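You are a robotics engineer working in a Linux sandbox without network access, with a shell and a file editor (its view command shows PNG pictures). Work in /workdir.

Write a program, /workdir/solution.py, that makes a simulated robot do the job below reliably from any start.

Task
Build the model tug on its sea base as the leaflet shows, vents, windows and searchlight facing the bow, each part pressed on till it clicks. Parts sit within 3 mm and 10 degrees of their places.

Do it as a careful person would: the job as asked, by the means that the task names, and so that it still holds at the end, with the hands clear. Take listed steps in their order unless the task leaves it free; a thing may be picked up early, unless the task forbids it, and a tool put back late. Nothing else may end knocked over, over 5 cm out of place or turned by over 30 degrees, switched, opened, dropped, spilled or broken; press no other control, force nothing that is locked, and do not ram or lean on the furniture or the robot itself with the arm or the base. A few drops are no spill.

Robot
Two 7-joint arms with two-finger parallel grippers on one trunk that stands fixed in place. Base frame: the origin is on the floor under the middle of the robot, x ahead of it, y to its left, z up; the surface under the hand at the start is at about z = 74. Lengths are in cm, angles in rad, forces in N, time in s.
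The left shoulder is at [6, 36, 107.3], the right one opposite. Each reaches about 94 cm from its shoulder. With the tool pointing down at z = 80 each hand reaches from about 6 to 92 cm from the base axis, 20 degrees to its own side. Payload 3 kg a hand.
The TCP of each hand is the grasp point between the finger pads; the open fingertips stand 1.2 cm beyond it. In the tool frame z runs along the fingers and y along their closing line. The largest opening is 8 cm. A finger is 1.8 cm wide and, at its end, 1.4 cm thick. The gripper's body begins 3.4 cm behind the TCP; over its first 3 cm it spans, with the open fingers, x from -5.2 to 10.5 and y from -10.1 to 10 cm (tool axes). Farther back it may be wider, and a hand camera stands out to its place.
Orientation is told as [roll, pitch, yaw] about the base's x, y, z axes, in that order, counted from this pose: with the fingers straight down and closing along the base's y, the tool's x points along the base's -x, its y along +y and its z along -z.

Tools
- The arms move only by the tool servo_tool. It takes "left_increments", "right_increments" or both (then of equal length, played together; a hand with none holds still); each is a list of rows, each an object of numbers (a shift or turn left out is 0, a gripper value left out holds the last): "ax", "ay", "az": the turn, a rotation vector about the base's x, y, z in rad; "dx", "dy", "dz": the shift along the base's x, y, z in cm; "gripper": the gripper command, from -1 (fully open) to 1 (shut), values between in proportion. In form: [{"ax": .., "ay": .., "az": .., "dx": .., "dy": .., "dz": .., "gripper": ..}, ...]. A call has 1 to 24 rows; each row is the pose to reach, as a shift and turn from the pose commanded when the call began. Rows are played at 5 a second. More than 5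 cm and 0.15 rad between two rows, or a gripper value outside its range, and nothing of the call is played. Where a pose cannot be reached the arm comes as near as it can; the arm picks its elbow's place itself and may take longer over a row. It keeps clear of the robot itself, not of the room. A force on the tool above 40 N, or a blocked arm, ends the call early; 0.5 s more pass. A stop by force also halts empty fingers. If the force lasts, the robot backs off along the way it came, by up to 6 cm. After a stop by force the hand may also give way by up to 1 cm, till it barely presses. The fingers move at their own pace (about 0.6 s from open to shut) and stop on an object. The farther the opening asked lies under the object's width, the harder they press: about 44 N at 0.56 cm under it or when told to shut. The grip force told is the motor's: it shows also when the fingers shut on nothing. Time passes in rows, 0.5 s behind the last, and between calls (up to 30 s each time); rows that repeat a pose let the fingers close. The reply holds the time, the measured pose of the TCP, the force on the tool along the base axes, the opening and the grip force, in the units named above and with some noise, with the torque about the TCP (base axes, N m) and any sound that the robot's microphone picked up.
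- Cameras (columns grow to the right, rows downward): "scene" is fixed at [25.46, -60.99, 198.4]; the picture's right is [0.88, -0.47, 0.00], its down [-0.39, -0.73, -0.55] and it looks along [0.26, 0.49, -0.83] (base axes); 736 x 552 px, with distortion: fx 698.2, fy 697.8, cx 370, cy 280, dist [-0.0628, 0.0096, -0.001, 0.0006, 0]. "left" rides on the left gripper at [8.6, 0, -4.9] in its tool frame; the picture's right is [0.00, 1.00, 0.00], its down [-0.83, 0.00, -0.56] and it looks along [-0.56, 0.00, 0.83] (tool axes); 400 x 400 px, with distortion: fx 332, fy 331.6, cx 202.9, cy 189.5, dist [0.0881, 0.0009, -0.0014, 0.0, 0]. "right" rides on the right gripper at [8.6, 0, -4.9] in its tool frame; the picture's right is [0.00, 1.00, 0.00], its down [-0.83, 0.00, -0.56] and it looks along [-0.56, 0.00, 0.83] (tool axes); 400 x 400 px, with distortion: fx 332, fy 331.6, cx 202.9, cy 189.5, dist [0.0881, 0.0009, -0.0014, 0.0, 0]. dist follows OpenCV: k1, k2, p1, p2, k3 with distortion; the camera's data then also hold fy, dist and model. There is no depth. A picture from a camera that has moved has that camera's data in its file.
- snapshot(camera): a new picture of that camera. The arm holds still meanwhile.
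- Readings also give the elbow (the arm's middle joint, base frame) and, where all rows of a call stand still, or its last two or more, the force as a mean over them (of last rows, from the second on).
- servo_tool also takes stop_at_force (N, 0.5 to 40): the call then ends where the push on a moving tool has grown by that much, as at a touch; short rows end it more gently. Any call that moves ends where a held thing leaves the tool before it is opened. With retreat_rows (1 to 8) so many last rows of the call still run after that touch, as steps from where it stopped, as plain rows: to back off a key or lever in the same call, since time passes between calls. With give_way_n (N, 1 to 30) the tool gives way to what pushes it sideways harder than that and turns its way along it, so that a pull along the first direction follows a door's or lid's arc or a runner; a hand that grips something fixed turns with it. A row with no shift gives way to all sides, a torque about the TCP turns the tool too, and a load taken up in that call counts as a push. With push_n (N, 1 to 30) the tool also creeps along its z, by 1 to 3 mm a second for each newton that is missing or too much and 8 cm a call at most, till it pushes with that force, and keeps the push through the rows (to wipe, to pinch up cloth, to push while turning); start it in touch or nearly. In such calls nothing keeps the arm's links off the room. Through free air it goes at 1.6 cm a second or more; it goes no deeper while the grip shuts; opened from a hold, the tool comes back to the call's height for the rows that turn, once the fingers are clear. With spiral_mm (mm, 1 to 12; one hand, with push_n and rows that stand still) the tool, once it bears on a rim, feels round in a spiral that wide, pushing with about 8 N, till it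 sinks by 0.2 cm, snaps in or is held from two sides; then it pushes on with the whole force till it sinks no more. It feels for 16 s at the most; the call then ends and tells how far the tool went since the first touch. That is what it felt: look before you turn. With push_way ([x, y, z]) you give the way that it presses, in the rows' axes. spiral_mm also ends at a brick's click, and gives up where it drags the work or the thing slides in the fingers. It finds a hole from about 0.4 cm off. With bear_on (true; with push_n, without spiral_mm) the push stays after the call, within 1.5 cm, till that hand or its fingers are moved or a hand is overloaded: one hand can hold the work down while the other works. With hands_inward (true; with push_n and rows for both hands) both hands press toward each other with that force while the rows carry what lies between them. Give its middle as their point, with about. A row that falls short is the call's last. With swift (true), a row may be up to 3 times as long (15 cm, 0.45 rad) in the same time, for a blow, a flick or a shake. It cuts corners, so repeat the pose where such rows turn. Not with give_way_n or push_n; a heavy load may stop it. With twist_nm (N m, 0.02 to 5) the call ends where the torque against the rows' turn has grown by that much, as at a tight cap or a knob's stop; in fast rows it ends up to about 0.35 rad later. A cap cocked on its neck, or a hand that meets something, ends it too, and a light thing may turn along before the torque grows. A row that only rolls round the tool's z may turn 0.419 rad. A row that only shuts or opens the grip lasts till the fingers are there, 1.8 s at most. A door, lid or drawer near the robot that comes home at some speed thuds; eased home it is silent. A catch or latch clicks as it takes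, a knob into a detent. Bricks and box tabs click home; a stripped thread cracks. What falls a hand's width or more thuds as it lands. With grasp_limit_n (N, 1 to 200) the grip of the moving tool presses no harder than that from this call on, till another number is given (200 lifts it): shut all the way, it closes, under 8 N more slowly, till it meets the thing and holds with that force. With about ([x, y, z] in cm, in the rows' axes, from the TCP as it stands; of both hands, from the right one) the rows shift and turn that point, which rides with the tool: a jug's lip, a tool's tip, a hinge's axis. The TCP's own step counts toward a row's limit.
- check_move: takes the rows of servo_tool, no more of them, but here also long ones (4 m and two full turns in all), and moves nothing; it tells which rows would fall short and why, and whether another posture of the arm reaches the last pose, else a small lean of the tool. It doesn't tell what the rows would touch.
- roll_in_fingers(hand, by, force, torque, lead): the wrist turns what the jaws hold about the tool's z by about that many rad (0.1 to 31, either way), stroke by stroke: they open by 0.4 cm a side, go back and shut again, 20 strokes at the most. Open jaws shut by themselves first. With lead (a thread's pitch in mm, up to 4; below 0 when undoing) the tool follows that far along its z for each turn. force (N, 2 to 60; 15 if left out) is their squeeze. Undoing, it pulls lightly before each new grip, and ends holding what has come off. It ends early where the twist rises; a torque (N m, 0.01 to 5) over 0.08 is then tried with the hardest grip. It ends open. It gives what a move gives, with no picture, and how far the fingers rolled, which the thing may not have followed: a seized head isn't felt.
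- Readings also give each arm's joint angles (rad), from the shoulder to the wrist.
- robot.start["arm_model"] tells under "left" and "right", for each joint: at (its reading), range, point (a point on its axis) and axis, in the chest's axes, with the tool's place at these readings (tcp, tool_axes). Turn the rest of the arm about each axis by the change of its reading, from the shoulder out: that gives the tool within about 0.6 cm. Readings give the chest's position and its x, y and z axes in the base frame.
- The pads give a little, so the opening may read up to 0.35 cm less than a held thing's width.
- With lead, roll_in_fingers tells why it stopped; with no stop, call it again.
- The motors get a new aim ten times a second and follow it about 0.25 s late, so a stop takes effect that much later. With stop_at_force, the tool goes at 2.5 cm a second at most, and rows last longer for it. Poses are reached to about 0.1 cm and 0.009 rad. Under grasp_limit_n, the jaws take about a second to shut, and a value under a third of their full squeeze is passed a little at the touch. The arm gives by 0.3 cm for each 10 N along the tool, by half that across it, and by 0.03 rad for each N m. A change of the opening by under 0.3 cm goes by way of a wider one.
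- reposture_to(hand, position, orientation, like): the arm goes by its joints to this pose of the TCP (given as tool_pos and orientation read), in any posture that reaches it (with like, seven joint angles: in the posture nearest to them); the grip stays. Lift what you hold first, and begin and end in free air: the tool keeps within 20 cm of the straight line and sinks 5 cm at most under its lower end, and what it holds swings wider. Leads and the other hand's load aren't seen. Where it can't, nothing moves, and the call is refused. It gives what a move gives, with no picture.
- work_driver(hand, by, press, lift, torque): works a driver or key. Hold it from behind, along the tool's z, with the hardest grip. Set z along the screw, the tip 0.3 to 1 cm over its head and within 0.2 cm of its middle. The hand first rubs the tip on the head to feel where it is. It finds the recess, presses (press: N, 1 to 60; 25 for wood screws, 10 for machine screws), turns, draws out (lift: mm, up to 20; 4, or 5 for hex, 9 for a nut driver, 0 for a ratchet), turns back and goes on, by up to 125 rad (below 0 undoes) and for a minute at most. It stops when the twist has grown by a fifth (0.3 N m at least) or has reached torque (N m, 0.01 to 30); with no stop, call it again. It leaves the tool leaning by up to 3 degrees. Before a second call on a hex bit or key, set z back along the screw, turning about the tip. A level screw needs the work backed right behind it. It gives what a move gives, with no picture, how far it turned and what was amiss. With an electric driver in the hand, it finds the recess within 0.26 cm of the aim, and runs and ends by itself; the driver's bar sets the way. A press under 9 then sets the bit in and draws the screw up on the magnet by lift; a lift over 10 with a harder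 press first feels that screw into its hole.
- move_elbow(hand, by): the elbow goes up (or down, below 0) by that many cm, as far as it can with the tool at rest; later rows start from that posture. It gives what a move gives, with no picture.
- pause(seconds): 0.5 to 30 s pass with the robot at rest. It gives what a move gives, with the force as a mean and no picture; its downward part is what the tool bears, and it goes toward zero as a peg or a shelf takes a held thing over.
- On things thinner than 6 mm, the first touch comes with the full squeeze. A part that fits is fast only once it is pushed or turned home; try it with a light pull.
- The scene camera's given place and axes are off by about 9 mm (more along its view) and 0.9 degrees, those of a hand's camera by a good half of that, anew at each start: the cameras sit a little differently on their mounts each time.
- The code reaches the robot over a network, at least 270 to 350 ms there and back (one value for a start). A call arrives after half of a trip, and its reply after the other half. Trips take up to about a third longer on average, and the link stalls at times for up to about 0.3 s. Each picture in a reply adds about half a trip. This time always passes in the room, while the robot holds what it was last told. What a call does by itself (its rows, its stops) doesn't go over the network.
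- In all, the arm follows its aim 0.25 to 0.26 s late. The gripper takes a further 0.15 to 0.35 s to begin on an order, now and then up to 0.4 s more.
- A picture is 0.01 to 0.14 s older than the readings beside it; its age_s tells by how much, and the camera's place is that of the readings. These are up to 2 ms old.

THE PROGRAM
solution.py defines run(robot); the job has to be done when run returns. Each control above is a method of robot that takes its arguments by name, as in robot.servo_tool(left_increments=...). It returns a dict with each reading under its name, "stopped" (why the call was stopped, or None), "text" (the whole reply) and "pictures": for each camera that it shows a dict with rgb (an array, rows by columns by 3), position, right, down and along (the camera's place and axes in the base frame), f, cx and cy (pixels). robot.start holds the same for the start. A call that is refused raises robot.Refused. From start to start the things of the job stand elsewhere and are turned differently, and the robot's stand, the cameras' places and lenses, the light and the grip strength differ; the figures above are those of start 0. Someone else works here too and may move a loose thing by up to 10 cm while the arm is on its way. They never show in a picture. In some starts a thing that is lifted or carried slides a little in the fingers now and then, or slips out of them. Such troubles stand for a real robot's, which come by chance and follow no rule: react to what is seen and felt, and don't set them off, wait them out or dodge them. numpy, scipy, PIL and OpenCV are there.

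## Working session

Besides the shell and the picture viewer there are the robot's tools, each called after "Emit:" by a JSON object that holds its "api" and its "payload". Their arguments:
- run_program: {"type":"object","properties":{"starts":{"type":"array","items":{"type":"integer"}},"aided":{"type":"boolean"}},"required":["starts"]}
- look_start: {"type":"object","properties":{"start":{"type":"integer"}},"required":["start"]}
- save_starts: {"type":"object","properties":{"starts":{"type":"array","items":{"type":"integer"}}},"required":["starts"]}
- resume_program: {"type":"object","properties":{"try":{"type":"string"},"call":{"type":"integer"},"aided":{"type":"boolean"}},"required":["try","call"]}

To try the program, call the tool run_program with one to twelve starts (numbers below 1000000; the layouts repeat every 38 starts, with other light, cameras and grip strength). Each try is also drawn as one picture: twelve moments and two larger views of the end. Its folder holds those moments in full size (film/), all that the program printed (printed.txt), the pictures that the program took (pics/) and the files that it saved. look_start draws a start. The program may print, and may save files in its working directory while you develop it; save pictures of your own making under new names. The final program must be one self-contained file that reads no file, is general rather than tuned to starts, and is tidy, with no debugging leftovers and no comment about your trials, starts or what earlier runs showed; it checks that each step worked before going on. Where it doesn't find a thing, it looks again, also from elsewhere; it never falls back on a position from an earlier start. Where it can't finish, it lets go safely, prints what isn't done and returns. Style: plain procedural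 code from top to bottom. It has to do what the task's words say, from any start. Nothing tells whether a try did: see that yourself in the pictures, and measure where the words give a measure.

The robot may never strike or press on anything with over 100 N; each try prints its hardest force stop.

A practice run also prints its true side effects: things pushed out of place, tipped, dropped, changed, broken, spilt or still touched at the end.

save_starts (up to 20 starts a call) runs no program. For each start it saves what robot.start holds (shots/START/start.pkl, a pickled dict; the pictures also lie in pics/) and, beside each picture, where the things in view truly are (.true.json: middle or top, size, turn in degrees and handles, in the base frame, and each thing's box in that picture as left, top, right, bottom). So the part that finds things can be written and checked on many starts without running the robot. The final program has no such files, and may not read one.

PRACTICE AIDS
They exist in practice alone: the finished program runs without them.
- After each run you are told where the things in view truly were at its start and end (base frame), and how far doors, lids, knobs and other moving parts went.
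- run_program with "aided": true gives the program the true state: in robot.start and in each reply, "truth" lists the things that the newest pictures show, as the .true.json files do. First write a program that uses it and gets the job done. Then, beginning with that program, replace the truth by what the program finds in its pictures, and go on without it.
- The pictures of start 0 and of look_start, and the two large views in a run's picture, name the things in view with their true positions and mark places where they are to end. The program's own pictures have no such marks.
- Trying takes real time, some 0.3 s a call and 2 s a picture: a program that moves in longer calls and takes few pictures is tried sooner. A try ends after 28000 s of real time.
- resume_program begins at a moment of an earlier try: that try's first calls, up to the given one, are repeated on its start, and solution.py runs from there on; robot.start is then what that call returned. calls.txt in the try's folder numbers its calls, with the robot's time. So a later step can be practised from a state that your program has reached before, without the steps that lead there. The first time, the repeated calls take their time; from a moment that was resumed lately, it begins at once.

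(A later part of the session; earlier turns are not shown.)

```bash
cd /workdir && wc -l src/*.py && cat build.sh && cat src/g_plan.py
```

```text
  162 src/a_head.py
  128 src/b_parts.py
  118 src/c_arm.py
   54 src/d_see.py
  122 src/e_fit.py
  277 src/f_room.py
  359 src/g_plan.py
  632 src/h_job.py
 1852 total
#!/bin/bash
# build.sh [dev [LIMIT [DROPS]]]: joins src/*.py into solution.py; with "dev" the logging tail is added
cd /workdir; cat src/*.py > solution.py
[ "$1" = dev ] && { printf '\n\n_LIMIT = %s\n_DROPS = dict(%s)\n' "${2:-1600}" "$3"; cat dev/tail.py; } >> solution.py
python3 -c "exec(open('solution.py').read())" && wc -l solution.py


# ---------------------------------------------------------------- planning grips and paths

job = {}     # the boat so far and its pose, the leaflet's pose, the loose parts and the other things on the table
GAP = 1.6    # how much wider than a part the fingers open to take it
RELEASE_GAP = 1.2
TIP_ROOM = 0.2  # how far the fingertips stay over what a part stands on
REGRIP = 4   # the cost of putting a part down to take it anew
RESCUE = 14  # the cost of a grip that only gets a fallen part out of a tight place
HOPELESS = 20  # the cost of a grip by which a part cannot be seated
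HOVER = 2.0  # the height over its seat from which a part is lined up
PITCHES, ROLLS = np.radians([0, 11, -11, 22, -22, 32, -32, 42, -42]), np.radians([0, 8, -8, 15, -15, 22, -22])


def stands(pose):
    return tilt_of(pose) < 0.45


def scene_without(part=None):
    loose = [(MODELS[p["kind"]], p["pose"]) for p in job["loose"] if p is not part and p["pose"] is not None]
    return [(job["boat"], job["base"]), (MODELS["leaflet"], job["leaflet"]), *loose]


def cloud(model, pose):
    if "cloud" not in model:
        model["cloud"] = np.vstack([model["corners"], skin_of(model, int(200 * model["radius"]))[0]])
    return carry(pose, model["cloud"])


def hand_model(width):
    return make_model([(block(*box.T.ravel()), UNKNOWN) for box in hand_boxes(width)])


OPEN_HAND = hand_model(8)


def obstacles(part=None):
    return np.vstack([job["others"], *[cloud(*thing) for thing in scene_without(part)]])


def near(points, place, radius=34):
    return points[np.linalg.norm(points[:, :2] - place[:2], axis=1) < radius]


def gaps(pose, boxes, points):
    """How far each of some boxes, given in a pose's frame, stays from the points and from the table."""
    local = pose[:3, :3].T @ (points - pose[:3, 3]).T
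    for axis in (2, 0, 1):
        local = local[:, (local[axis] > boxes[:, 0, axis].min() - 2) & (local[axis] < boxes[:, 1, axis].max() + 2)]
    x, y, z = (np.maximum(boxes[:, :1, axis] - local[axis], local[axis] - boxes[:, 1:, axis]) for axis in range(3))
    return (np.maximum(np.maximum(x, y), z).min(1, initial=2),
            (boxes * pose[2, :3]).min(1).sum(1) + pose[2, 3] - TABLE_Z)


def clearances(hand, pose, boxes, points):
    """The gaps of some boxes on a tool, followed by those of the forearm's end."""
    along = pose[:3, 2]
    aside = unit(np.cross(along, shoulder(hand) - pose[:3, 3]))
    wrist = pose_of(pose[:3, 3] - WRIST_BACK * along, np.c_[np.cross(aside, along), aside, along])
    return np.hstack([gaps(pose, boxes, points), gaps(wrist, FOREARM_BOXES, points)])


def awkwardness(hand, pose, width, points):
    """The cost of working at a tool pose, and of the way in and out; infinite where the hand cannot."""
    spare, room, boxes = np.inf, np.inf, hand_boxes(width)
    for shift in (0 * UP, -3 * pose[:3, 2], 3 * UP, 9 * UP - 4 * pose[:3, 2]):
        spare = min(spare, reach_to_spare(hand, shifted(pose, shift)))
        if spare < 0.3:
            return np.inf
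        apart, above = clearances(hand, shifted(pose, shift), boxes, points)
        room = min(room, apart[:6].min() * 4 - 0.2, apart[6:].min(), above[6:].min())
        if room < -0.5 or above.min() < 0.1:
            return np.inf
    return 0.1 * max(0, 4 - spare) + max(0, 1.5 - spare) + 0.6 * max(0, 1.5 - room) + 8 * max(0, 0.6 - room)


def can_see(hand, tool, point):
    """Whether the boat leaves a point in sight of a hand's camera."""
    return in_sight(job["boat"], job["base"], (tool @ rig["mount"][hand])[:3, 3], point)[0]


def best_seat(hand, held, kind, width, points):
    """The easiest way to seat a part that lies so in the hand: (cost, its pose on the base)."""
    def cost(place):
        tool = job["base"] @ place @ inverse(held)
        blind = not can_see(hand, tool, (job["base"] @ place)[:3, 3] + 0.8 * UP)
        return awkwardness(hand, tool, width + RELEASE_GAP, points) + 1.5 * blind

    count = SYMMETRY.get(kind, 1)
    places = [upright(*job["seat"], 2 * np.pi * k / count) for k in range(count)]
    return min(((cost(place), place) for place in places), key=first)


def seating_cost(hand, part, grip, width, points, otherwise):
    """What it costs to seat a part by a grip, or what it costs otherwise if that is too tight a fit.
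    As long as a socket has not been seen, this is a mean over its turns."""
    turns = np.radians((0, 30, 60)) if part["kind"] in ROUND and not part["socket"] else (0,)
    costs = [best_seat(hand, inverse(grip) @ upright(0, 0, 0, yaw), part["kind"], width, points)[0] for yaw in turns]
    return np.mean([cost if cost < job["tightest"] else otherwise for cost in costs])


def tool_turn(yaw, pitch=0.0, roll=0.0):
    return turn(UP * yaw) @ turn((0, pitch, 0)) @ turn((roll, 0, 0)) @ TOOL_DOWN


def lowest_points(rotation, width):
    """How high the lowest points of the fingers and of the rest of the hand are over the TCP."""
    lowest = (hand_boxes(width) * rotation[2]).min(1).sum(1)
    return np.array([lowest[:6].min(), lowest[6:].min()])


def standing_grips(kind):
    """Ways to take a standing part, as (cost, the tool's pose in its frame, width), the plainest first."""
    grips = []
    rolls = ROLLS[:1] if kind in SLENDER else ROLLS
    for (angle, x, z, width, dislike), side, pitch, roll in product(GRIPS[kind], (90, -90), PITCHES, rolls):
        rotation = tool_turn(np.radians(angle + side), pitch, roll)
        fingers, body = z + lowest_points(rotation, width + GAP)
        raised = max(0, TIP_ROOM - fingers)
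        if raised < (0.8 if width > 3.5 else 0.5) and body + raised > 0.4:
            cost = dislike + 2 * abs(pitch) + (4 if kind == "hull" else 12) * abs(roll)
            grips.append((cost, pose_of((x, 0, z + raised), rotation), width))
    return sorted(grips, key=first)


def held_edgewise(kind, held):
    """Whether a long part has a finger on its underside. It is then set down aslant on its edge and nudged over."""
    return kind in LONG and abs(held[1, 2]) > 0.8


def best_release(kind, held, width):
    """How to let a held part go so that it ends most nearly upright, seen from the place on the table:
    (cost, the tool's pose, how far the part falls, the pose in which it comes to rest)."""
    model, nudged, releases = MODELS[kind], held_edgewise(kind, held), []
    leans = [*product(range(-50, 51, 5), [0]), *product([0], (-33, 33) if nudged else range(-55, 56, 10))]
    for rotation in [held[:3, :3].T] + [tool_turn(0, *np.radians(lean)) for lean in leans]:
        pose, lean = set_down(model, rotation @ held[:3, :3]), tilt_of(rotation @ TOOL_DOWN)
        tool = pose @ inverse(held)
        fall = max(0, *((0.15, 0.7) - lowest_points(rotation, width + RELEASE_GAP) - tool[2, 3]))
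        if lean < 1 and fall < 5:
            freed = turn(0.5 * (nudged and fall == 0) * np.cross(rotation[:, 2], UP)) @ pose[:3, :3]
            rested = tipped_to_rest(model, freed)
            swing = turn_vector(rested @ freed.T)
            unlucky = tipped_to_rest(model, turn(-0.12 * unit(swing)) @ freed)
            cost = 3 * (tilt_of(rested) + tilt_of(unlucky)) + 2 * np.linalg.norm(swing) + fall + 0.5 * lean
            releases.append((cost, shifted(tool, fall * UP), fall, set_down(model, rested)))
    return min(releases, key=first)


def pad_gap(model, grip, side):
    """How far from the TCP one finger's pad meets a part, by a grip given in the part's frame."""
    pad = carry(grip, [(x, 0, z) for x, z in product(np.linspace(-0.9, 0.9, 13), np.linspace(-0.3, 1.2, 11))])
    eye = carry(grip, (0, 500 * side, 0))
    return 500 - cast(model, np.eye(4), eye, unit(pad - eye))[0].min()


def grips_across(model, up, place, line):
    """Grips at a place on a fallen part that close along a line, all in the part's frame: (lean, grip, width)."""
    for side, pitch in product((1, -1), np.radians([0, 12, -12, 24, -24, 38, -38, 50, -50])):
        along = turn(pitch * line) @ unit((line @ up) * line - up)
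        grip = pose_of(place - 0.45 * along, np.c_[np.cross(side * line, along), side * line, along])
        fingers = (hand_boxes(np.ptp(model["corners"] @ line) + GAP)[:6] * (up @ grip[:3, :3])).min(1).sum(1).min()
        grip = shifted(grip, up * max(0, (model["corners"] @ up).min() + TIP_ROOM - grip[:3, 3] @ up - fingers))
        plus, minus = pad_gap(model, grip, 1), pad_gap(model, grip, -1)
        if 0.3 < plus + minus < 8 - GAP:
            yield abs(pitch), grip @ pose_of((0, (plus - minus) / 2, 0)), plus + minus


def lying_grips(kind, pose):
    """Ways to take a part that has fallen over. The better they serve to stand it up, the less they cost; the dearest
    serve only to get it out of a tight place."""
    model, up, grips = MODELS[kind], pose[2, :3], []
    lines = [line for line in np.eye(3) if abs(line @ up) < 0.45]
    if kind in (*ROUND, "vent", "mast") and abs(up[2]) < 0.8:
        lines = [unit(np.cross(up, UP)), unit(UP - up[2] * up)]
    for line in lines:
        if abs(line[2]) < 0.5 or kind in LONG:
            upper_edge = np.sign(up[1]) * (model["high"][1] - 0.2) * (abs(line[2]) > 0.5)
            for lean, grip, width in grips_across(model, up, np.insert(LYING_GRIPS[kind], 1, upper_edge), line):
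                grips.append((best_release(kind, inverse(grip), width)[0] + 0.5 * lean, grip, width))
        aside = unit(np.cross(line, up))
        for share in (0, 0.3, -0.3, 0.48, -0.48):
            place = model["middle"] + share * np.ptp(model["corners"] @ aside) * aside
            grips += [(RESCUE + lean + 9 * share ** 2, *rest) for lean, *rest in grips_across(model, up, place, line)]
    return sorted(grips, key=first)


def grips_for(kind, pose):
    return standing_grips(kind) if stands(pose) else lying_grips(kind, pose)


def best_grip(part, pose, grips, points, by_detour=None):
    """The best of some grips for a part at a pose, or None. Seating it counts too, if the cost is given
    of doing so by a detour over the table."""
    model, best = MODELS[part["kind"]], dict(cost=np.inf)
    around = near(np.vstack([points, cloud(model, pose)]), pose[:3, 3])
    at_seat = near(points, carry(job["base"], job["seat"]))
    for (cost, grip, width), hand in product(grips, HANDS):
        cost += 0.01 * abs(pose[1, 3] - 36 * SIDE[hand])
        cost += sum(2 for other, tool in part["failed"] if other == hand and np.abs(tool - pose @ grip).max() < 0.6)
        if cost < best["cost"]:
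            blind = not can_see(hand, pose @ grip @ pose_of((0, 0, -4)), carry(pose, model["middle"]) + 0.5 * UP)
            cost += awkwardness(hand, pose @ grip, width + GAP, around) + 1.5 * blind
        if cost < best["cost"] and by_detour:
            cost += seating_cost(hand, part, grip, width, at_seat, by_detour)
        if cost < best["cost"]:
            best = dict(cost=cost, hand=hand, grip=grip, width=width)
    return best if best["cost"] < np.inf else None


def drag_ways(part, points):
    """The free ways along which a part can be drawn, first those after which it is easiest to take."""
    start, ways = part["pose"], []
    skin, grips = cloud(MODELS[part["kind"]], start), grips_for(part["kind"], start)[:36]
    tree = cKDTree(points[points[:, 2] > skin[:, 2].min() + 0.3])
    present = tree.query(skin)[0].min()
    for distance, heading in product((4, 7), np.arange(12) * np.pi / 6):
        way = distance * turn(UP * heading)[:, 0]
        rooms = [tree.query(skin + share * way)[0].min() for share in (0.25, 0.5, 0.75, 1)]
        end = shifted(start, way)
        if min(rooms) > min(1.0, present - 0.2) and end[0, 3] > TABLE_FRONT + 4:
            taking = best_grip(part, end, grips, points) or dict(cost=20 + 0.5 * end[0, 3])
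            ways.append((taking["cost"] + 0.05 * distance - 0.3 * min(rooms[-1], 4), way))
    return [way for _, way in sorted(ways, key=first)]


# How shut fingers can bear on a thing: their lean, and the place on their tips that touches it.
FINGERTIPS = [(0, 0), (0, 0.7), (0, -0.7), (0.2, 0.6), (-0.2, -0.6), (0.4, -0.8), (-0.4, 0.8), (0.75, -0.8),
              (-0.75, 0.8)]


def plan_drag(part, points):
    """How shut fingertips can bear on a part and draw it to a better place: (hand, its pose, the way), or None."""
    model, touches = MODELS[part["kind"]], []
    skin, around = cloud(model, part["pose"]), near(points, part["pose"][:3, 3])
    for share in (0, -0.4, 0.4, -0.8, 0.8) if part["kind"] in LONG else (0,):
        place = carry(part["pose"], model["balance"] + (share * model["high"][0], 0, 0))
        place[2] = near(skin, place, 1.2)[:, 2].max()
        for hand, yaw, (pitch, edge) in product(HANDS, np.arange(12) * np.pi / 6, FINGERTIPS):
            tool = pose_of(place, tool_turn(yaw_of(job["base"]) + yaw, pitch)) @ pose_of((-edge, 0, -1.2))
            cost = awkwardness(hand, shifted(tool, 0.3 * UP), 0, around) + abs(pitch) + abs(edge) + 3 * abs(share)
            if cost < np.inf:
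                touches.append((cost, hand, tool))
    for way, (cost, hand, tool) in product(drag_ways(part, points), sorted(touches, key=first)[:12]):
        if all(awkwardness(hand, shifted(tool, 0.3 * UP + share * way), 0, around) < cost + 2 for share in (0.5, 1)):
            return hand, tool, way
    return None


def next_grips(part, stance, points):
    """The few grips that serve best once a part rests in a stance: (cost, hand, grip, width)."""
    at_seat, suited = near(points, carry(job["base"], job["seat"])), []
    for (cost, grip, width), hand in product(grips_for(part["kind"], stance), HANDS):
        if len(suited) < 8 or cost < suited[-1][0]:
            cost += seating_cost(hand, part, grip, width, at_seat, HOPELESS) if stands(stance) else 0
            suited = sorted([*suited, (cost, hand, grip, width)], key=first)[:8]
    return suited


def plan_rest(hand, part, release, stance):
    """A free place on the table, as a pose, where a held part can be let go and taken again a better way; or None."""
    model, points, best = MODELS[part["kind"]], obstacles(part), (np.inf, None)
    suited, tree = next_grips(part, stance, points), cKDTree(points[:, :2])
    places = GRID[::8, ::8][job["bare"][::8, ::8]]
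    merit = (np.minimum(tree.query(places)[0], model["radius"] + 7)
             - 0.15 * np.linalg.norm(places - (58, 8 * SIDE[hand]), axis=1))
    for _ in range(16):
        place = places[merit.argmax()]
        around = near(points, place)
        for yaw in np.arange(12) * np.pi / 6:
            spot = upright(*place, TABLE_Z, yaw)
            cost = awkwardness(hand, spot @ release, part["width"] + RELEASE_GAP, around)
            if cost < best[0] and tree.query(cloud(model, spot @ stance)[:, :2])[0].min() > 1.5:
                cost += min([40] + [more + awkwardness(taker, spot @ stance @ grip, width + GAP, around)
                                    for more, taker, grip, width in suited])
                best = min(best, (cost, spot), key=first)
        if not suited or best[0] < suited[0][0] + 1.2:
            break
        merit[np.linalg.norm(places - place, axis=1) < 7] = -np.inf
    return best[1]


def plan_touch(kind, place, spots):
    """How to reach one of some spots of a seated part with the fingertips: the hand, its pose and its opening."""
    pose, best = job["base"] @ place, (5, None)
    points = near(obstacles(), pose[:3, 3])
    for pitch, (x, z, width), hand, degrees in product(PITCHES[:5], spots, HANDS, range(90, 450, 30)):
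        cost = 4 * abs(pitch) + 0.3 * (degrees % 90 > 0) + 0.5 * (hand != job["hand"]) + 0.1 * width
        if cost < best[0] and (width == 0 or degrees % 180 == 0):
            rotation = tool_turn(np.radians(degrees), pitch)
            tip = (-0.6 * np.sign(rotation[2, 0]) * (pitch != 0), 0.4 * (kind == "mast"), 1.2)
            tool = pose @ pose_of((x, 0, z) - rotation @ tip, rotation)
            cost += awkwardness(hand, shifted(tool, 0.7 * UP), width, points)
            cost += 8 * max(0, 0.3 - gaps(tool, hand_boxes(width)[6:], points)[0].min())
            best = min(best, (cost, (hand, tool, width)), key=first)
    return best[1]


def plan_showing(hand, part, lean):
    """How a hand can show a held part's underside to the other, low over the table and far from its edges, in case it
    should fall: the two tools' poses, or None."""
    points, best = obstacles(), (np.inf, None)
    tree, leant = cKDTree(points), tool_at((0, 0, 0), 0, (-SIDE[hand] * lean, 0, 0))
    for z, x, y in product((84, 86, 89, 93, 98, 104), (66, 60, 54), range(-30, 31, 5)):
        cost = 0.2 * z + 0.01 * (x - 66) ** 2 + 0.03 * abs(y - 8 * SIDE[hand])
        tool = shifted(leant, (x, y, z) - carry(leant, part["held"][:3, 3]))
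        face = tool @ part["held"]
        sight = carry(face, np.outer(np.linspace(1, -15, 9), UP))
        if cost < best[0] and tree.query(sight)[0].min() > 3:
            viewpoint = aimed_at(OTHER[hand], sight[-1], 0, np.arctan2(face[1, 2], face[0, 2]), -0.97)
            cost += awkwardness(hand, tool, part["width"], points) + awkwardness(OTHER[hand], viewpoint, 8, points)
            best = min(best, (cost, (tool, viewpoint)), key=first)
    return best[1]


def load_of(hand):
    return next((part for part in job["loose"] if part["held"] is not None and hand == job["hand"]), None)


def holds(hand, part):
    return abs(opening(hand) - part["width"]) < 0.5 and opening(hand) > 0.1


def plan_way(hand, goal, boxes, may_rise):
    """The corners of a way up, across and down to a pose on which some boxes on the tool stay clear; or None."""
    start, best = tool_pose(hand), (0.3, None)
    points = np.vstack([obstacles(), cloud(OPEN_HAND, tool_pose(OTHER[hand]))])
    for rise, bend in product((0, 2, 4, 7, 10, 14, 18, 23, -3, -6, -10, -15, -30), (False, True)):
        level = max(start[2, 3], goal[2, 3]) + rise
        ends = [shifted(start, UP * max(0, level - start[2, 3]) * may_rise),
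                shifted(goal, UP * max(0, level - goal[2, 3]))]
        drawn_in = [shifted(pose, (min(0, 62 - pose[0, 3]), 0, 0)) for pose in ends]
        way, room = [ends[0], *drawn_in * bend, ends[1]], 2.0
        for pose in way[:1] * int(ends[0][2, 3] > start[2, 3]) + path_through(hand, way, 0.7):
            room = min(room, clearances(hand, pose, boxes, points).min(), 3 * reach_to_spare(hand, pose) + 1.2)
            if room <= best[0]:
                break
        best = max(best, (room, way), key=first)
        if room >= 2.0:
            break
    return best[1]


def travel(hand, goal, width=None):
    """Moves the tool and what it holds to a pose, clear of everything. Tells whether it got there."""
    boxes, load, gently = hand_boxes(max(opening(hand), width or 0)), load_of(hand), {}
    if load:
        width, gently = None, {"stop_at_force": 6}
        corners = carry(load["held"], MODELS[load["kind"]]["corners"])
        boxes = np.vstack([boxes, [[corners.min(0), corners.max(0)]]])
    for may_rise in (True, False):
        way = plan_way(hand, goal, boxes, may_rise)
        if way is not None and (way[0][2, 3] < tool_pose(hand)[2, 3] + 0.3 or move(hand, way[0])):
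            return move(hand, *way[1:], width=width) and (way[-1][2, 3] < goal[2, 3] + 0.3
                                                          or move(hand, goal, pace=0.6, **gently))
        if load and not holds(hand, load):
            break
    return False
```

```bash
cd /workdir && cat src/h_job.py | head -420
```

```text
# ---------------------------------------------------------------- looking round

LOOK_Z = 103.0
SURVEY = [(42, 10, 0.0), (44, 30, 0.0), (52, 10, 0.9), (70, 8, 0.1), (71, 32, -0.1), (60, 38, -1.2)]
# Views from over the table's sides tell how tall the things there are.
OUTLOOKS = [(48, 53, -0.5), (68, 50, -1.35)]
# Ways to look at a point: their cost, how much farther off the camera is, and how much steeper than usual it looks.
SLANTS = [(0, 0, -0.1), (0.1, 0, -0.35), (0.2, 7, -0.25), (0.3, 7, -0.4), (0.4, 0, 0.2), (0.6, 3, 0.45)]
# The certainty from which a part counts as seen; much else looks like the pale ones.
SURE = {kind: 0.24 for kind in GRIPS} | {"deckhouse": 0.45, "vent": 0.35, "roof": 0.38}


def look(hand):
    return read_table(take_view(hand))


def park_pose(hand):
    return tool_at((38, 44 * SIDE[hand], 105), -0.9 * SIDE[hand])


def park(hand):
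    """Takes a hand out of the way, and its arm back to an easy posture. Tells whether it got there."""
    def there():
        return np.linalg.norm(tool_pose(hand)[:3, 3] - pose[:3, 3]) < 2

    pose, key = park_pose(hand), f"{hand}_joint angles"
    if there():
        return True
    if travel(hand, pose, 8) if "others" in job else move(hand, pose, width=8):
        if np.abs(np.subtract(rig["reading"][key], rig["easy"].setdefault(hand, rig["reading"][key]))).max() < 0.6:
            return True
    elif not move(hand, shifted(tool_pose(hand), UP * (LOOK_Z - tool_pose(hand)[2, 3])), stop_at_force=8):
        return False
    try:
        note(rig["robot"].reposture_to(hand=hand, position=pose[:3, 3].tolist(), orientation=[0, 0, -0.9 * SIDE[hand]],
                                       like=rig["easy"].get(hand, rig["start"][key])))
    except rig["robot"].Refused:
        pass
    return there()


def can_look(hand, pose):
    return reach_to_spare(hand, pose) > 0.5 and (
        "others" not in job or clearances(hand, pose, hand_boxes(8), obstacles()).min() > 1.2)


def look_from(hand, poses):
    """Views from those of the poses that the hand gets to."""
    go, views = travel if "others" in job else move, []
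    for pose in poses:
        if park(OTHER[hand]) and can_look(hand, pose):
            if go(hand, pose, width=8) or (park(hand) and go(hand, pose, width=8)):
                views.append(look(hand))
    return views


def look_round(target, distance, hand=None):
    """Views of a point from three sides: from the robot's side, unless the boat hides it from there."""
    hand = hand or ("left" if target[1] > 0 else "right")
    heading, choices, chosen = np.arctan2(*(target - shoulder(hand))[1::-1]), [], []
    for yaw, (cost, farther, pitch) in product(np.arange(-6, 7) * 0.45, SLANTS):
        pose = aimed_at(hand, target, distance + farther, heading + yaw, pitch)
        if can_look(hand, pose):
            choices.append((yaw, cost + 4 * (not can_see(hand, pose, target + 0.3 * UP)), pose))
    for wish in (0, -0.9, 0.9):
        if choices:
            chosen.append(min(choices, key=lambda choice: choice[1] + abs(choice[0] - wish)))
            choices = [choice for choice in choices if abs(choice[0] - chosen[-1][0]) > 0.2]
    return look_from(hand, [pose for _, _, pose in sorted(chosen, key=first)])


def look_down_on(target, distance, pitches):
    """Views of a point from all round, three from each hand."""
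    return [view for hand in HANDS[::-1] for view in look_from(hand, [
        aimed_at(hand, target, distance, wrist_window(hand, target)[0] + SIDE[hand] * yaw, pitch)
        for yaw, pitch in zip((-1.9, 0, 1.9), pitches)])]


def survey(aside=0, viewpoints=SURVEY):
    """Views of the whole table from both hands; aside varies the viewpoints."""
    return [view for hand in HANDS for view in look_from(hand, [
        tool_at((x - 3 * aside, SIDE[hand] * (y + 3 * aside), LOOK_Z), SIDE[hand] * (yaw - 0.3 * aside))
        for x, y, yaw in viewpoints])]


def calibrate(views):
    """Finds the sea base, and on it how each camera truly sits on its hand. Adds its views to the others."""
    guess = guess_base(views)
    if guess is None:
        return None
    views += look_down_on(guess[:3, 3] + 2 * UP, 28, (0.15, 0, 0.15))
    guess, fits = guess_base(views), []
    for yaw in (0, np.pi):
        rig["trim"] = {hand: np.eye(4) for hand in HANDS}
        fit = fit_pose(MODELS["base"], guess @ upright(0, 0, 0, yaw), views, (), (30, 20, 12, 6, 3, 2), trimmed=HANDS)
        fits.append((*fit, rig["trim"]))
    pose, share, rig["trim"] = max(fits, key=second)
    return pose if share > 0.68 else None


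def calibrate_closely(views):
    """Refines the base's pose and the cameras' mounts with close views of the sea from opposite sides."""
    target = carry(job["base"], (7, -1.5, 2.4))
    for hand in HANDS:
        middle, _ = wrist_window(hand, target)
        views = views + look_from(hand, [aimed_at(hand, target, 15, middle + yaw) for yaw in (-1.6, 0, 1.6)])
    job["base"] = fit_pose(MODELS["base"], job["base"], views, scene_without()[1:], (6, 3, 2, 2), trimmed=HANDS)[0]


def lie_near(kind, pose, other):
    return np.linalg.norm(carry(pose - other, MODELS[kind]["middle"])) < 6


def search(part, views, guess=None):
    """Where some views show a part, anywhere or near a guessed pose: (certainty, pose), the best first."""
    kind, middle, others = part["kind"], MODELS[part["kind"]]["middle"], scene_without(part)
    region, hints = ~covered(others[1:], GRID, 0), [job["base"] @ upright(*job["seat"], 0)] * (not part["pressed"])
    if guess is not None:
        region &= np.linalg.norm(GRID - carry(guess, middle)[:2], axis=2) < 5
        hints.append(guess)
    if part["last"] is None:
        found = search_standing(kind, views, others)
    else:
        found = search_fallen(kind, views, others, region, job["foreign"] & (GRID[..., 0] > TABLE_FRONT + 3), hints)
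    return [(certainty, pose) for certainty, pose in found if (guess is None or lie_near(kind, pose, guess))
            and not covered(others[1:2], carry(pose, [middle])[:, :2], 0)[0]]


def map_table():
    """Looks over the table till it knows the base, the leaflet's stand and all else that stands there."""
    views = [read_table(view_of(hand, rig["start"]["pictures"][hand])) for hand in HANDS]
    for attempt in range(3):
        views += survey(attempt)
        job["base"] = calibrate(views)
        job["leaflet"] = None if job["base"] is None else find_leaflet(views, [(job["boat"], job["base"])])
        if job["leaflet"] is not None:
            break
        views = []
    else:
        return False
    for part in sorted(job["loose"], key=lambda part: -MODELS[part["kind"]]["radius"]):
        spot(part, views, search(part, views))
    job["others"] = other_things(views + survey(0, OUTLOOKS), scene_without())
    taken, seen = carve(views, at_height(GRID, TABLE_Z + 0.6))
    job["foreign"] = cv2.dilate((taken & ~covered(scene_without(), GRID, 2.5)).astype(np.uint8), np.ones((5, 5))) > 0
    bare = (~taken | covered(scene_without()[2:], GRID, 3)) & (seen > 1) & (np.abs(GRID - (67, 0)) < (22, 47)).all(2)
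    job["bare"] = cv2.erode(bare.astype(np.uint8), np.ones((15, 15))) > 0
    calibrate_closely(views)
    return True


def spot(part, views, found):
    """Takes the best of what a search found in some views for the part, if it is sure enough, and tells so."""
    kind = part["kind"]
    if found and found[0][0] > SURE[kind]:
        part.update(pose=found[0][1], socket=False,
                    views=views_of(MODELS[kind], found[0][1], views, (job["boat"], job["base"]))[:4])
    return part["pose"] is not None


def sweeps(part):
    """Sets of views in which to seek a part: of where it last was, of the boat and of the whole table."""
    last, middle = part["last"], job["base"][:3, 3] + 3 * UP
    on_boat = last is not None and covered(scene_without()[:1], last[None, :2], 2)[0]
    if on_boat:
        yield look_down_on(middle, 31, (0.25, 0.25, 0.25))
    if last is not None:
        yield look_round(np.r_[last[:2], TABLE_Z], 36)
    yield survey(0, SURVEY + OUTLOOKS)
    yield survey(1)
    yield look_down_on(middle, 34, (0.4, 0.1, 0.4) if on_boat else (0.25, 0.25, 0.25))
    yield survey(-1)


def seek(part):
    """Looks for a part, however it may lie, and makes sure of it from close by. Tells whether it was found."""
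    kind, model = part["kind"], MODELS[part["kind"]]
    for views in sweeps(part):
        found = [pose for certainty, pose in search(part, views) if certainty > 0.4 * SURE[kind]]
        for _ in range(3):
            if not found:
                break
            close = look_round(carry(found[0], model["middle"]), 19 + 1.2 * model["radius"])
            if spot(part, close, search(part, close, found[0])):
                if part["last"] is None:
                    job["others"] = job["others"][~covered([(model, part["pose"])], job["others"][:, :2], 2.5)]
                    job["foreign"] &= ~covered([(model, part["pose"])], GRID, 3.5)
                return True
            found = [pose for pose in found if not lie_near(kind, pose, found[0])]
    return False


def recheck(part, view):
    """Refits a loose part to a close view, and tells whether it is still about where it was."""
    kind, others, level = part["kind"], scene_without(part), tilt_of(part["pose"]) < 0.01
    if not can_see(view["hand"], view["tool"], carry(part["pose"], MODELS[kind]["middle"]) + 0.5 * UP):
        return True
    pose, share = fit_pose(MODELS[kind], part["pose"], [view], others, WIDE)
    moved = np.linalg.norm((pose - part["pose"])[:3, 3])
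    if share < max(0.25, 0.3 + 0.15 * level - 0.1 * len(part["failed"])) or (kind == "hull" and moved > 0.8):
        part.update(last=part["pose"][:3, 3], pose=None)
        return False
    part["views"] = [view] + part["views"] * int(moved < 0.4)
    pose = settle(kind, pose, part["views"], others)[1]
    if kind in ROUND and level:
        pose = upright(*pose[:3, 3], yaw_of(part["pose"]))
    change, part["pose"] = inverse(part["pose"]) @ pose, pose
    return np.linalg.norm(change[:3, 3]) < 0.8 and np.linalg.norm(turn_vector(change)) < 0.2


def fit_boat(pose, views, others=(), reaches=(9, 4, 2, 2)):
    return fit_pose(job["boat"], pose, views, [*scene_without()[1:], *others], reaches, (1, 1, 1e-4, 1e-5, 1e-5, 0.1))


def refit_boat(views, others=()):
    """Refits the boat to some views, and tells whether they show it about where it was."""
    pose, share = fit_boat(job["base"], views, others)
    shown = share > (0.3 if np.linalg.norm((pose - job["base"])[:3, 3]) < 0.25 else 0.5)
    if shown:
        job["base"] = pose
    return shown


def find_boat(hand):
    """Looks for the boat round where it last was, and tells whether it is there."""
    for distance in (40, 46):
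        views = look_round(job["base"][:3, 3], distance, hand)
        guess = guess_base(views, 12)
        starts = [job["base"]] + ([] if guess is None else [guess @ upright(0, 0, 0, yaw) for yaw in (0, np.pi)])
        pose, share = max((fit_boat(start, views, (), (30, 20, 12, 6, 3, 2)) for start in starts), key=second)
        if share > 0.55:
            job["base"] = pose
            return True
    return False


# ---------------------------------------------------------------- handling a part

# How far a part may have moved as the fingers shut on it, and since: across them, along their closing line and up.
SHUTTING = (0.15, 0.15, 0.02, 0.003, 0.003, 0.02)
SLIDING = (0.02, 0.05, 0.4, 0.005, 0.02, 0.01)


def refit_held(part, view, doubt):
    """Refits how a part lies in the fingers, if the view shows it well enough."""
    kind, fits = part["kind"], []
    # In the hand's shade the grey roof may look brighter or darker than what lies behind it.
    view = dict(view, either_way=kind == "roof")
    for slide in (0, 0.35, 0.7) if doubt is SLIDING else (0,):
        pose, share = fit_pose(MODELS[kind], shifted(view["tool"] @ part["held"], -slide * UP), [view],
                               scene_without(part), (12, 6, 3, 2), (*doubt[:5], 1e-4 if kind in ROUND else doubt[5]),
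                               turn(UP * yaw_of(view["tool"])))
        fits.append((share - 0.1 * slide, pose))
    share, pose = max(fits, key=first)
    if share > 0.42:
        part["held"] = inverse(view["tool"]) @ pose


def back_off(hand, width, nudge=0):
    """Opens the fingers and draws them back along themselves, after a nudge to the side to which the hand leans."""
    set_opening(hand, min(width, 8))
    if nudge:
        move(hand, shifted(tool_pose(hand), -nudge * tool_pose(hand)[:3, 2] * (1, 1, 0)), pace=0.06, stop_at_force=4)
    move(hand, shifted(tool_pose(hand), -3.5 * tool_pose(hand)[:3, 2]), pace=0.3)


def grasp(part, plan):
    """Shuts the fingers on a part by a planned grip, after a last close look. Tells whether they have it."""
    hand, grip, wide, tool = plan["hand"], plan["grip"], plan["width"] + GAP, part["pose"] @ plan["grip"]
    top = cloud(MODELS[part["kind"]], part["pose"])[:, 2].max() - tool[2, 3]
    before = [tool @ pose_of((0, 0, back)) for back in np.linspace((top + 3.5) / tool[2, 2], -3, 4)]
    job["hand"] = hand
    if park(OTHER[hand]) and travel(hand, max(before, key=lambda pose: reach_to_spare(hand, pose) > 0), wide):
        if recheck(part, look(hand)):
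            tool = part["pose"] @ grip
            if (move(hand, tool @ pose_of((0, 0, -0.8)), stop_at_force=6)
                    and move(hand, tool, pace=0.07, stop_at_force=6)):
                set_opening(hand, 0, grasp_limit_n=200)
                if holds(hand, plan):
                    return True
            back_off(hand, wide)
        elif part["pose"] is not None:
            return False
    part["failed"].append((hand, tool))
    park(hand)
    return False


def pick_up(part, plan):
    """Takes a part and lifts it. Tells whether it is in the hand."""
    hand, origin = plan["hand"], part["pose"]
    if not grasp(part, plan):
        return False
    held = pose_of((inverse(tool_pose(hand)) @ part["pose"])[:3, 3], plan["grip"][:3, :3].T)
    part.update(held=held, width=opening(hand), origin=origin, pose=None)
    if stands(origin):
        refit_held(part, look(hand), SHUTTING)
    move(hand, shifted(tool_pose(hand), 3 * UP), pace=0.4)
    return holds(hand, part)


def drag(part):
    """Draws a part with the fingertips to where it can be taken. Tells whether it could try."""
    plan = plan_drag(part, obstacles(part))
    if plan is None:
        return False
    hand, tool, way = plan
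    job["hand"] = hand
    if not (park(OTHER[hand]) and travel(hand, shifted(tool, 3 * UP), 0)):
        return False
    move(hand, shifted(tool, 0.3 * UP), pace=0.08, stop_at_force=2)
    push_down(hand, 2)
    rows = rows_from(np.eye(4), [pose_of(share * way) for share in np.linspace(0.05, 1, 20)])
    servo(hand, rows, push_n=6 if part["kind"] in LONG else 2, push_way=[0, 0, -1])
    part.update(pose=None, last=tool_pose(hand)[:3, 3], failed=[], drags=part["drags"] + 1)
    move(hand, shifted(tool_pose(hand), 4 * UP), pace=0.3)
    return True


def socket_yaw(part, view, pose):
    """How the square socket in a round part's underside is turned in the part's frame, or None."""
    square = np.moveaxis(np.mgrid[-2:2:0.025, -2:2:0.025], 0, -1)
    tones, _ = sample(view, "tones", carry(pose, at_height(square, 0)))
    hue = (np.log(SOLIDS[part["kind"]][0][1]) @ TONES)[1:]
    coloured = (tones[..., 1:] @ hue / (hue @ hue) > 0.5).astype(np.uint8)
    outlines = cv2.findContours(coloured, cv2.RETR_EXTERNAL, cv2.CHAIN_APPROX_NONE)[0]
    if not outlines:
        return None
    face = cv2.fillConvexPoly(np.zeros_like(coloured), cv2.convexHull(max(outlines, key=cv2.contourArea)), 1)
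    face = cv2.erode(face, cv2.getStructuringElement(cv2.MORPH_ELLIPSE, (17, 17))) > 0
    if not face.any():
        return None
    dark = face & (tones[..., 0] < np.mean(np.percentile(tones[face, 0], (10, 70))))
    count, patches, stats, _ = cv2.connectedComponentsWithStats(dark.astype(np.uint8))
    if count < 2:
        return None
    hole = square[patches == 1 + stats[1:, cv2.CC_STAT_AREA].argmax()] @ (1, 1j)
    hole -= hole.mean()
    corners = np.sum(hole ** 4) / np.sum(np.abs(hole) ** 4)
    return np.angle(-corners) / 4 if abs(corners) > 0.25 and 0.4 < len(hole) * 0.025 ** 2 < 1.4 else None


def read_socket(hand, part):
    """Shows a round part's underside to the other hand, to learn how its socket is turned. Tells whether it did."""
    for lean in (1.25, 1.55, 1.4):
        plan = plan_showing(hand, part, lean)
        if plan and holds(hand, part) and park(OTHER[hand]) and travel(hand, plan[0]) and travel(OTHER[hand], plan[1]):
            yaw = socket_yaw(part, look(OTHER[hand]), tool_pose(hand) @ part["held"])
            if yaw is not None:
                part.update(held=part["held"] @ upright(0, 0, 0, yaw), socket=True)
                break
    return park(OTHER[hand]) and part["socket"]


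def push_down(hand, force):
    """Pushes straight down, giving way to the sides, till something clicks or the tool sinks no more."""
    clicks = rig["heard"].count("snap")
    for _ in range(5):
        height = tool_pose(hand)[2, 3]
        servo(hand, [{}] * 10, push_n=force, push_way=[0, 0, -1], give_way_n=1)
        if rig["heard"].count("snap") > clicks or tool_pose(hand)[2, 3] > height - 0.08:
            break


def let_go(hand, part):
    nudge = 4 * (held_edgewise(part["kind"], part["held"]) and holds(hand, part))
    part.update(held=None, last=tool_pose(hand)[:3, 3])
    back_off(hand, part["width"] + RELEASE_GAP, nudge)


def put_down(hand, part):
    """Lets a held part go on a free place of the table, as upright as the grip allows, or else where it was taken."""
    _, release, fall, stance = best_release(part["kind"], part["held"], part["width"])
    spot_there = plan_rest(hand, part, release, stance)
    choices = [] if spot_there is None else [(spot_there @ release, spot_there @ stance)]
    for tool, pose in choices + [(part["origin"] @ inverse(part["held"]), part["origin"])]:
        if holds(hand, part) and travel(hand, shifted(tool, HOVER * UP)):
            held = part["held"]
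            if stands(part["origin"]):
                refit_held(part, look(hand), SLIDING)
            slid = max(0, (tool @ (held - part["held"]))[2, 3])
            move(hand, shifted(tool, UP * (max(0, slid - fall) + 0.3 * (fall < 0.1))), pace=0.1, stop_at_force=3)
            if fall < 0.1:
                push_down(hand, 2)
            let_go(hand, part)
            if stands(part["origin"]) and tilt_of(pose) < 0.02:
                part.update(pose=upright(*pose[:3, 3], yaw_of(pose)), views=[])
            return
    move(hand, shifted(tool_pose(hand), UP * (TABLE_Z - tool_pose(hand)[2, 3]) * holds(hand, part)), stop_at_force=2)
    let_go(hand, part)


# ---------------------------------------------------------------- pressing parts on

SHIFTS = [(0, 0), (0.15, 0), (-0.15, 0), (0, 0.15), (0, -0.15)]
FARTHER_SHIFTS = [(0.3, 0), (-0.3, 0), (0.2, 0.2), (-0.2, -0.2), (0.2, -0.2), (-0.2, 0.2)]
TWISTS = [0.07, -0.07, 0.14, -0.14]


def open_joints():
    """How many of the parts on the boat have not been heard to click, or have popped loose since."""
    return len(job["built"]) - rig["heard"].count("snap") + rig["heard"].count("pop")


def offsets_to_try(kind, depths):
    """Shifts and twists with which to feel for a peg. The twists are tried where the part came down deepest."""
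    yield from ((shift, 0) for shift in SHIFTS)
    yield from ((min(depths, key=depths.get), twist) for twist in TWISTS if kind not in LONG)
    yield from ((shift, 0) for shift in FARTHER_SHIFTS)


def line_up(hand, part):
    """Looks at a held part and the boat under it, and tells whether the boat is still about where it was."""
    view = look(hand)
    refit_held(part, view, SLIDING)
    load = [(MODELS[part["kind"]], view["tool"] @ part["held"])]
    if part["kind"] not in LONG and refit_boat([view], load):
        return True
```

```bash
cd /workdir && sed -n 420,640p src/h_job.py
```

```text
        return True
    load.append((hand_model(opening(hand)), view["tool"]))
    pose, share = fit_boat(job["base"], [look(OTHER[hand])], load)
    return share > 0.4 and np.linalg.norm((pose - job["base"])[:3, 3]) < 1


def press_on(hand, part, place):
    """Lines a held part up over its place on the boat and pushes it onto its peg. Tells whether it went on."""
    def over(height, shift=(0, 0), twist=0.0):
        tool = shifted(job["base"] @ place @ upright(0, 0, 0, twist), height * UP) @ inverse(part["held"])
        return shifted(tool, turn(UP * yaw_of(tool)) @ (*shift, 0))

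    def height():
        return tool_pose(hand)[2, 3] - over(0)[2, 3]

    def clicked():
        return rig["heard"].count("snap") > clicks and (all_closed or height() < clear - 0.35)

    def goes_on(shift, twist):
        if kind == "roof":
            # Clicked home while held, the roof would jerk the wheelhouse loose: fingertips press it on later.
            move(hand, over(0.28, shift, twist), pace=0.01, give_way_n=1, stop_at_force=3)
            return height() < 0.43
        push_down(hand, force)
        if kind in LONG and height() > 0.3 and not clicked():
            servo(hand, [{}] * 6, push_n=force + 4, push_way=[0, 0, -1], spiral_mm=3)
        elif height() < clear - 0.55 and not clicked():
            push_down(hand, 1.5 * force)
        return height() < 0.25

    kind, depths, clicks, all_closed = part["kind"], {}, rig["heard"].count("snap"), open_joints() <= 0
    force, clear = PUSH.get(kind, LIGHT_PUSH), PEG_HEIGHTS[kind] + 0.3
    for found_anew in (False, True):
        if not (park(OTHER[hand]) and travel(hand, over(HOVER))):
            return clicked()
        if line_up(hand, part) or found_anew:
            break
        if not find_boat(OTHER[hand]):
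            return False
    for shift, twist in offsets_to_try(kind, depths):
        arrived = holds(hand, part) and move(hand, over(clear, shift, twist), pace=0.15, stop_at_force=4)
        if (arrived and goes_on(shift, twist)) or clicked():
            return True
        if not arrived:
            break
        depths[shift] = min(height(), depths.get(shift, np.inf))
        move(hand, shifted(tool_pose(hand), (clear - height()) * UP), pace=0.15)
    move(hand, shifted(tool_pose(hand), 1.5 * UP), pace=0.3)
    return False


def set_built(built):
    job["built"] = built
    job["boat"] = make_model(SOLIDS["base"] + [(carry(place, points), colour) for kind, place in built
                                               for points, colour in SOLIDS[kind]])


def count_as_built(part, place):
    set_built([*job["built"], (part["kind"], place)])
    job["loose"] = [other for other in job["loose"] if other is not part]


def dropped_onto_peg(part):
    """Whether a loose part sits on its own peg, so that it only has to be pressed."""
    offset, count = inverse(job["base"] @ upright(*job["seat"], 0)) @ part["pose"], SYMMETRY.get(part["kind"], 1)
    twist = 0 if part["kind"] in ROUND else abs(wrap(count * yaw_of(offset))) / count
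    return np.linalg.norm(offset[:3, 3]) < 0.35 and tilt_of(offset) < 0.1 and twist < 0.2 and not part["pressed"]


def seat_part(hand, part):
    """Seats a held part and lets it go, unless there is too little room for the hand. Tells whether it is on."""
    for _ in range(2):
        if part["kind"] in ROUND and not (part["socket"] or read_socket(hand, part)):
            break
        cost, place = best_seat(hand, part["held"], part["kind"], part["width"], obstacles(part))
        if cost > job["tightest"] + 1 or not holds(hand, part):
            break
        if press_on(hand, part, place):
            let_go(hand, part)
            count_as_built(part, place)
            return True
        part.update(socket=False, tried=True)
    return False


def fit_part(kind):
    """Brings a loose part of a kind to its seat, with as many new tries as it needs. Tells whether it is on."""
    part = min((part for part in job["loose"] if part["kind"] == kind),
               key=lambda part: (part["pose"] is None, part["last"] is None))
    for job["tightest"] in (4, 6, 8, 10):
        by_detour = REGRIP + next_grips(dict(part, socket=True), np.eye(4), obstacles(part))[0][0]
        if by_detour < HOPELESS:
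            break
    for _ in range(24):
        if part["baffled"] > 2 or (part["pose"] is None and not seek(part)):
            return False
        if dropped_onto_peg(part):
            count_as_built(part, upright(*job["seat"], 0))
            return True
        standing = stands(part["pose"])
        plan = best_grip(part, part["pose"], grips_for(kind, part["pose"]), obstacles(part), standing * by_detour)
        dearest = (9 if kind in LONG and standing else 21) + 3 * part["drags"]
        if (plan is None or plan["cost"] > dearest or len(part["failed"]) > 2) and drag(part):
            continue
        if plan is None:
            job["foreign"] |= covered([(MODELS[kind], part["pose"])], GRID, 2)
            part.update(pose=None, baffled=part["baffled"] + 1)
            continue
        hand = plan["hand"]
        if kind in LONG and standing:
            yaw = coordinates(hand, job["base"] @ upright(*job["seat"], 0) @ plan["grip"])[3]
            views = look_from(hand, [aimed_at(hand, carry(job["base"], job["seat"]), 20, yaw)])
            if not (refit_boat(views) or find_boat(hand)):
                return False
        if pick_up(part, plan) and standing:
            if seat_part(hand, part):
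                return True
            job["tightest"] += holds(hand, part)
        if part["held"] is not None and holds(hand, part):
            put_down(hand, part)
            if part.pop("tried", False):
                part["pose"] = None
        elif part["held"] is not None:
            let_go(hand, part)
    return False


def touch(kind, place, factor):
    """Presses on a part of the boat with the fingertips. Gives how much too high it stands (0 if not reached)."""
    pinching = kind == "wheelhouse" and any(other == "roof" for other, _ in job["built"])
    plan = plan_touch(kind, place, PINCH if pinching else TOUCHES[kind])
    if plan is None:
        return 0
    hand, tool, width = plan
    job["hand"], over = hand, shifted(tool, (3.6 if pinching else 2.2) * UP)
    if not (park(OTHER[hand]) and travel(hand, over, width)):
        return 0
    arrived = move(hand, tool if pinching else shifted(tool, 0.45 * UP), pace=0.08, stop_at_force=2)
    if pinching and arrived:
        servo(hand, rows_from(np.eye(4), [np.eye(4)] * 8, 0), grasp_limit_n=15, give_way_n=1)
    push_down(hand, factor * PUSH.get(kind, LIGHT_PUSH))
    height = tool_pose(hand)[2, 3] - tool[2, 3]
    if pinching:
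        set_opening(hand, width)
    move(hand, shifted(tool_pose(hand), (over[2, 3] + 0.3 - tool_pose(hand)[2, 3]) * UP), pace=0.3)
    return 0 if pinching else height


def loose_part(kind, last=None):
    """What is known of a loose part. One that comes with a last place has been pressed on there in vain."""
    return dict(kind=kind, pose=None, last=last, held=None, socket=False, failed=[], baffled=0, drags=0,
                pressed=last is not None)


def close_joints(allowed):
    """Presses on the boat's parts till no more joints are open than allowed: first on the newest and on those that
    carry others. A part that turns out not to sit on its peg counts as loose again."""
    entries = job["built"][::-1]
    likely = [k for k, (kind, _) in enumerate(entries) if k == 0 or kind in CARRIERS]
    for group in (likely, [k for k in range(len(entries)) if k not in likely]):
        for factor, k in product((1, 1.5), group):
            kind, place = entries[k]
            if open_joints() <= allowed:
                return
            if abs(touch(kind, place, factor)) > 0.4 and open_joints() > allowed and (k == 0 or kind not in CARRIERS):
                set_built([entry for entry in job["built"] if entry is not entries[k]])
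                job["loose"].append(loose_part(kind, (job["base"] @ place)[:3, 3]))
                return


# ---------------------------------------------------------------- the job

def steps_left():
    return [step for step in STEPS if not any(np.allclose(place[:3, 3], step[2]) for _, place in job["built"])]


def build():
    """Fits the parts in the leaflet's order, and sees to it that each joint has clicked."""
    for _ in range(2 * len(STEPS)):
        _, kind, job["seat"] = steps_left()[0]
        still_open = max(0, open_joints())
        if not fit_part(kind):
            return
        close_joints(still_open)
        if not steps_left():
            close_joints(0)
        if not steps_left():
            return


def run(robot):
    rig.update(robot=robot, start=robot.start, reading={}, pose={}, heard=[], table={}, easy={},
               trim={hand: np.eye(4) for hand in HANDS})
    note(robot.start)
    rig["mount"] = {hand: inverse(tool_pose(hand)) @ camera_frame(robot.start["pictures"][hand]) for hand in HANDS}
    job.clear()
    job.update(hand=None, seat=STEPS[0][2], loose=[loose_part(kind) for _, kind, _ in STEPS])
    set_built([])
    if not map_table():
        print("Not done: the sea base or the leaflet was not found.")
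        return
    try:
        build()
    except robot.Refused as refusal:
        print("The robot refused a move:", refusal)
        if load_of(job["hand"]):
            put_down(job["hand"], load_of(job["hand"]))
    for hand in HANDS:
        park(hand)
    if steps_left():
        print("Not done:", ", ".join(name for name, _, _ in steps_left()))
    elif open_joints() > 0:
        print("Not done: a joint has not clicked.")
```

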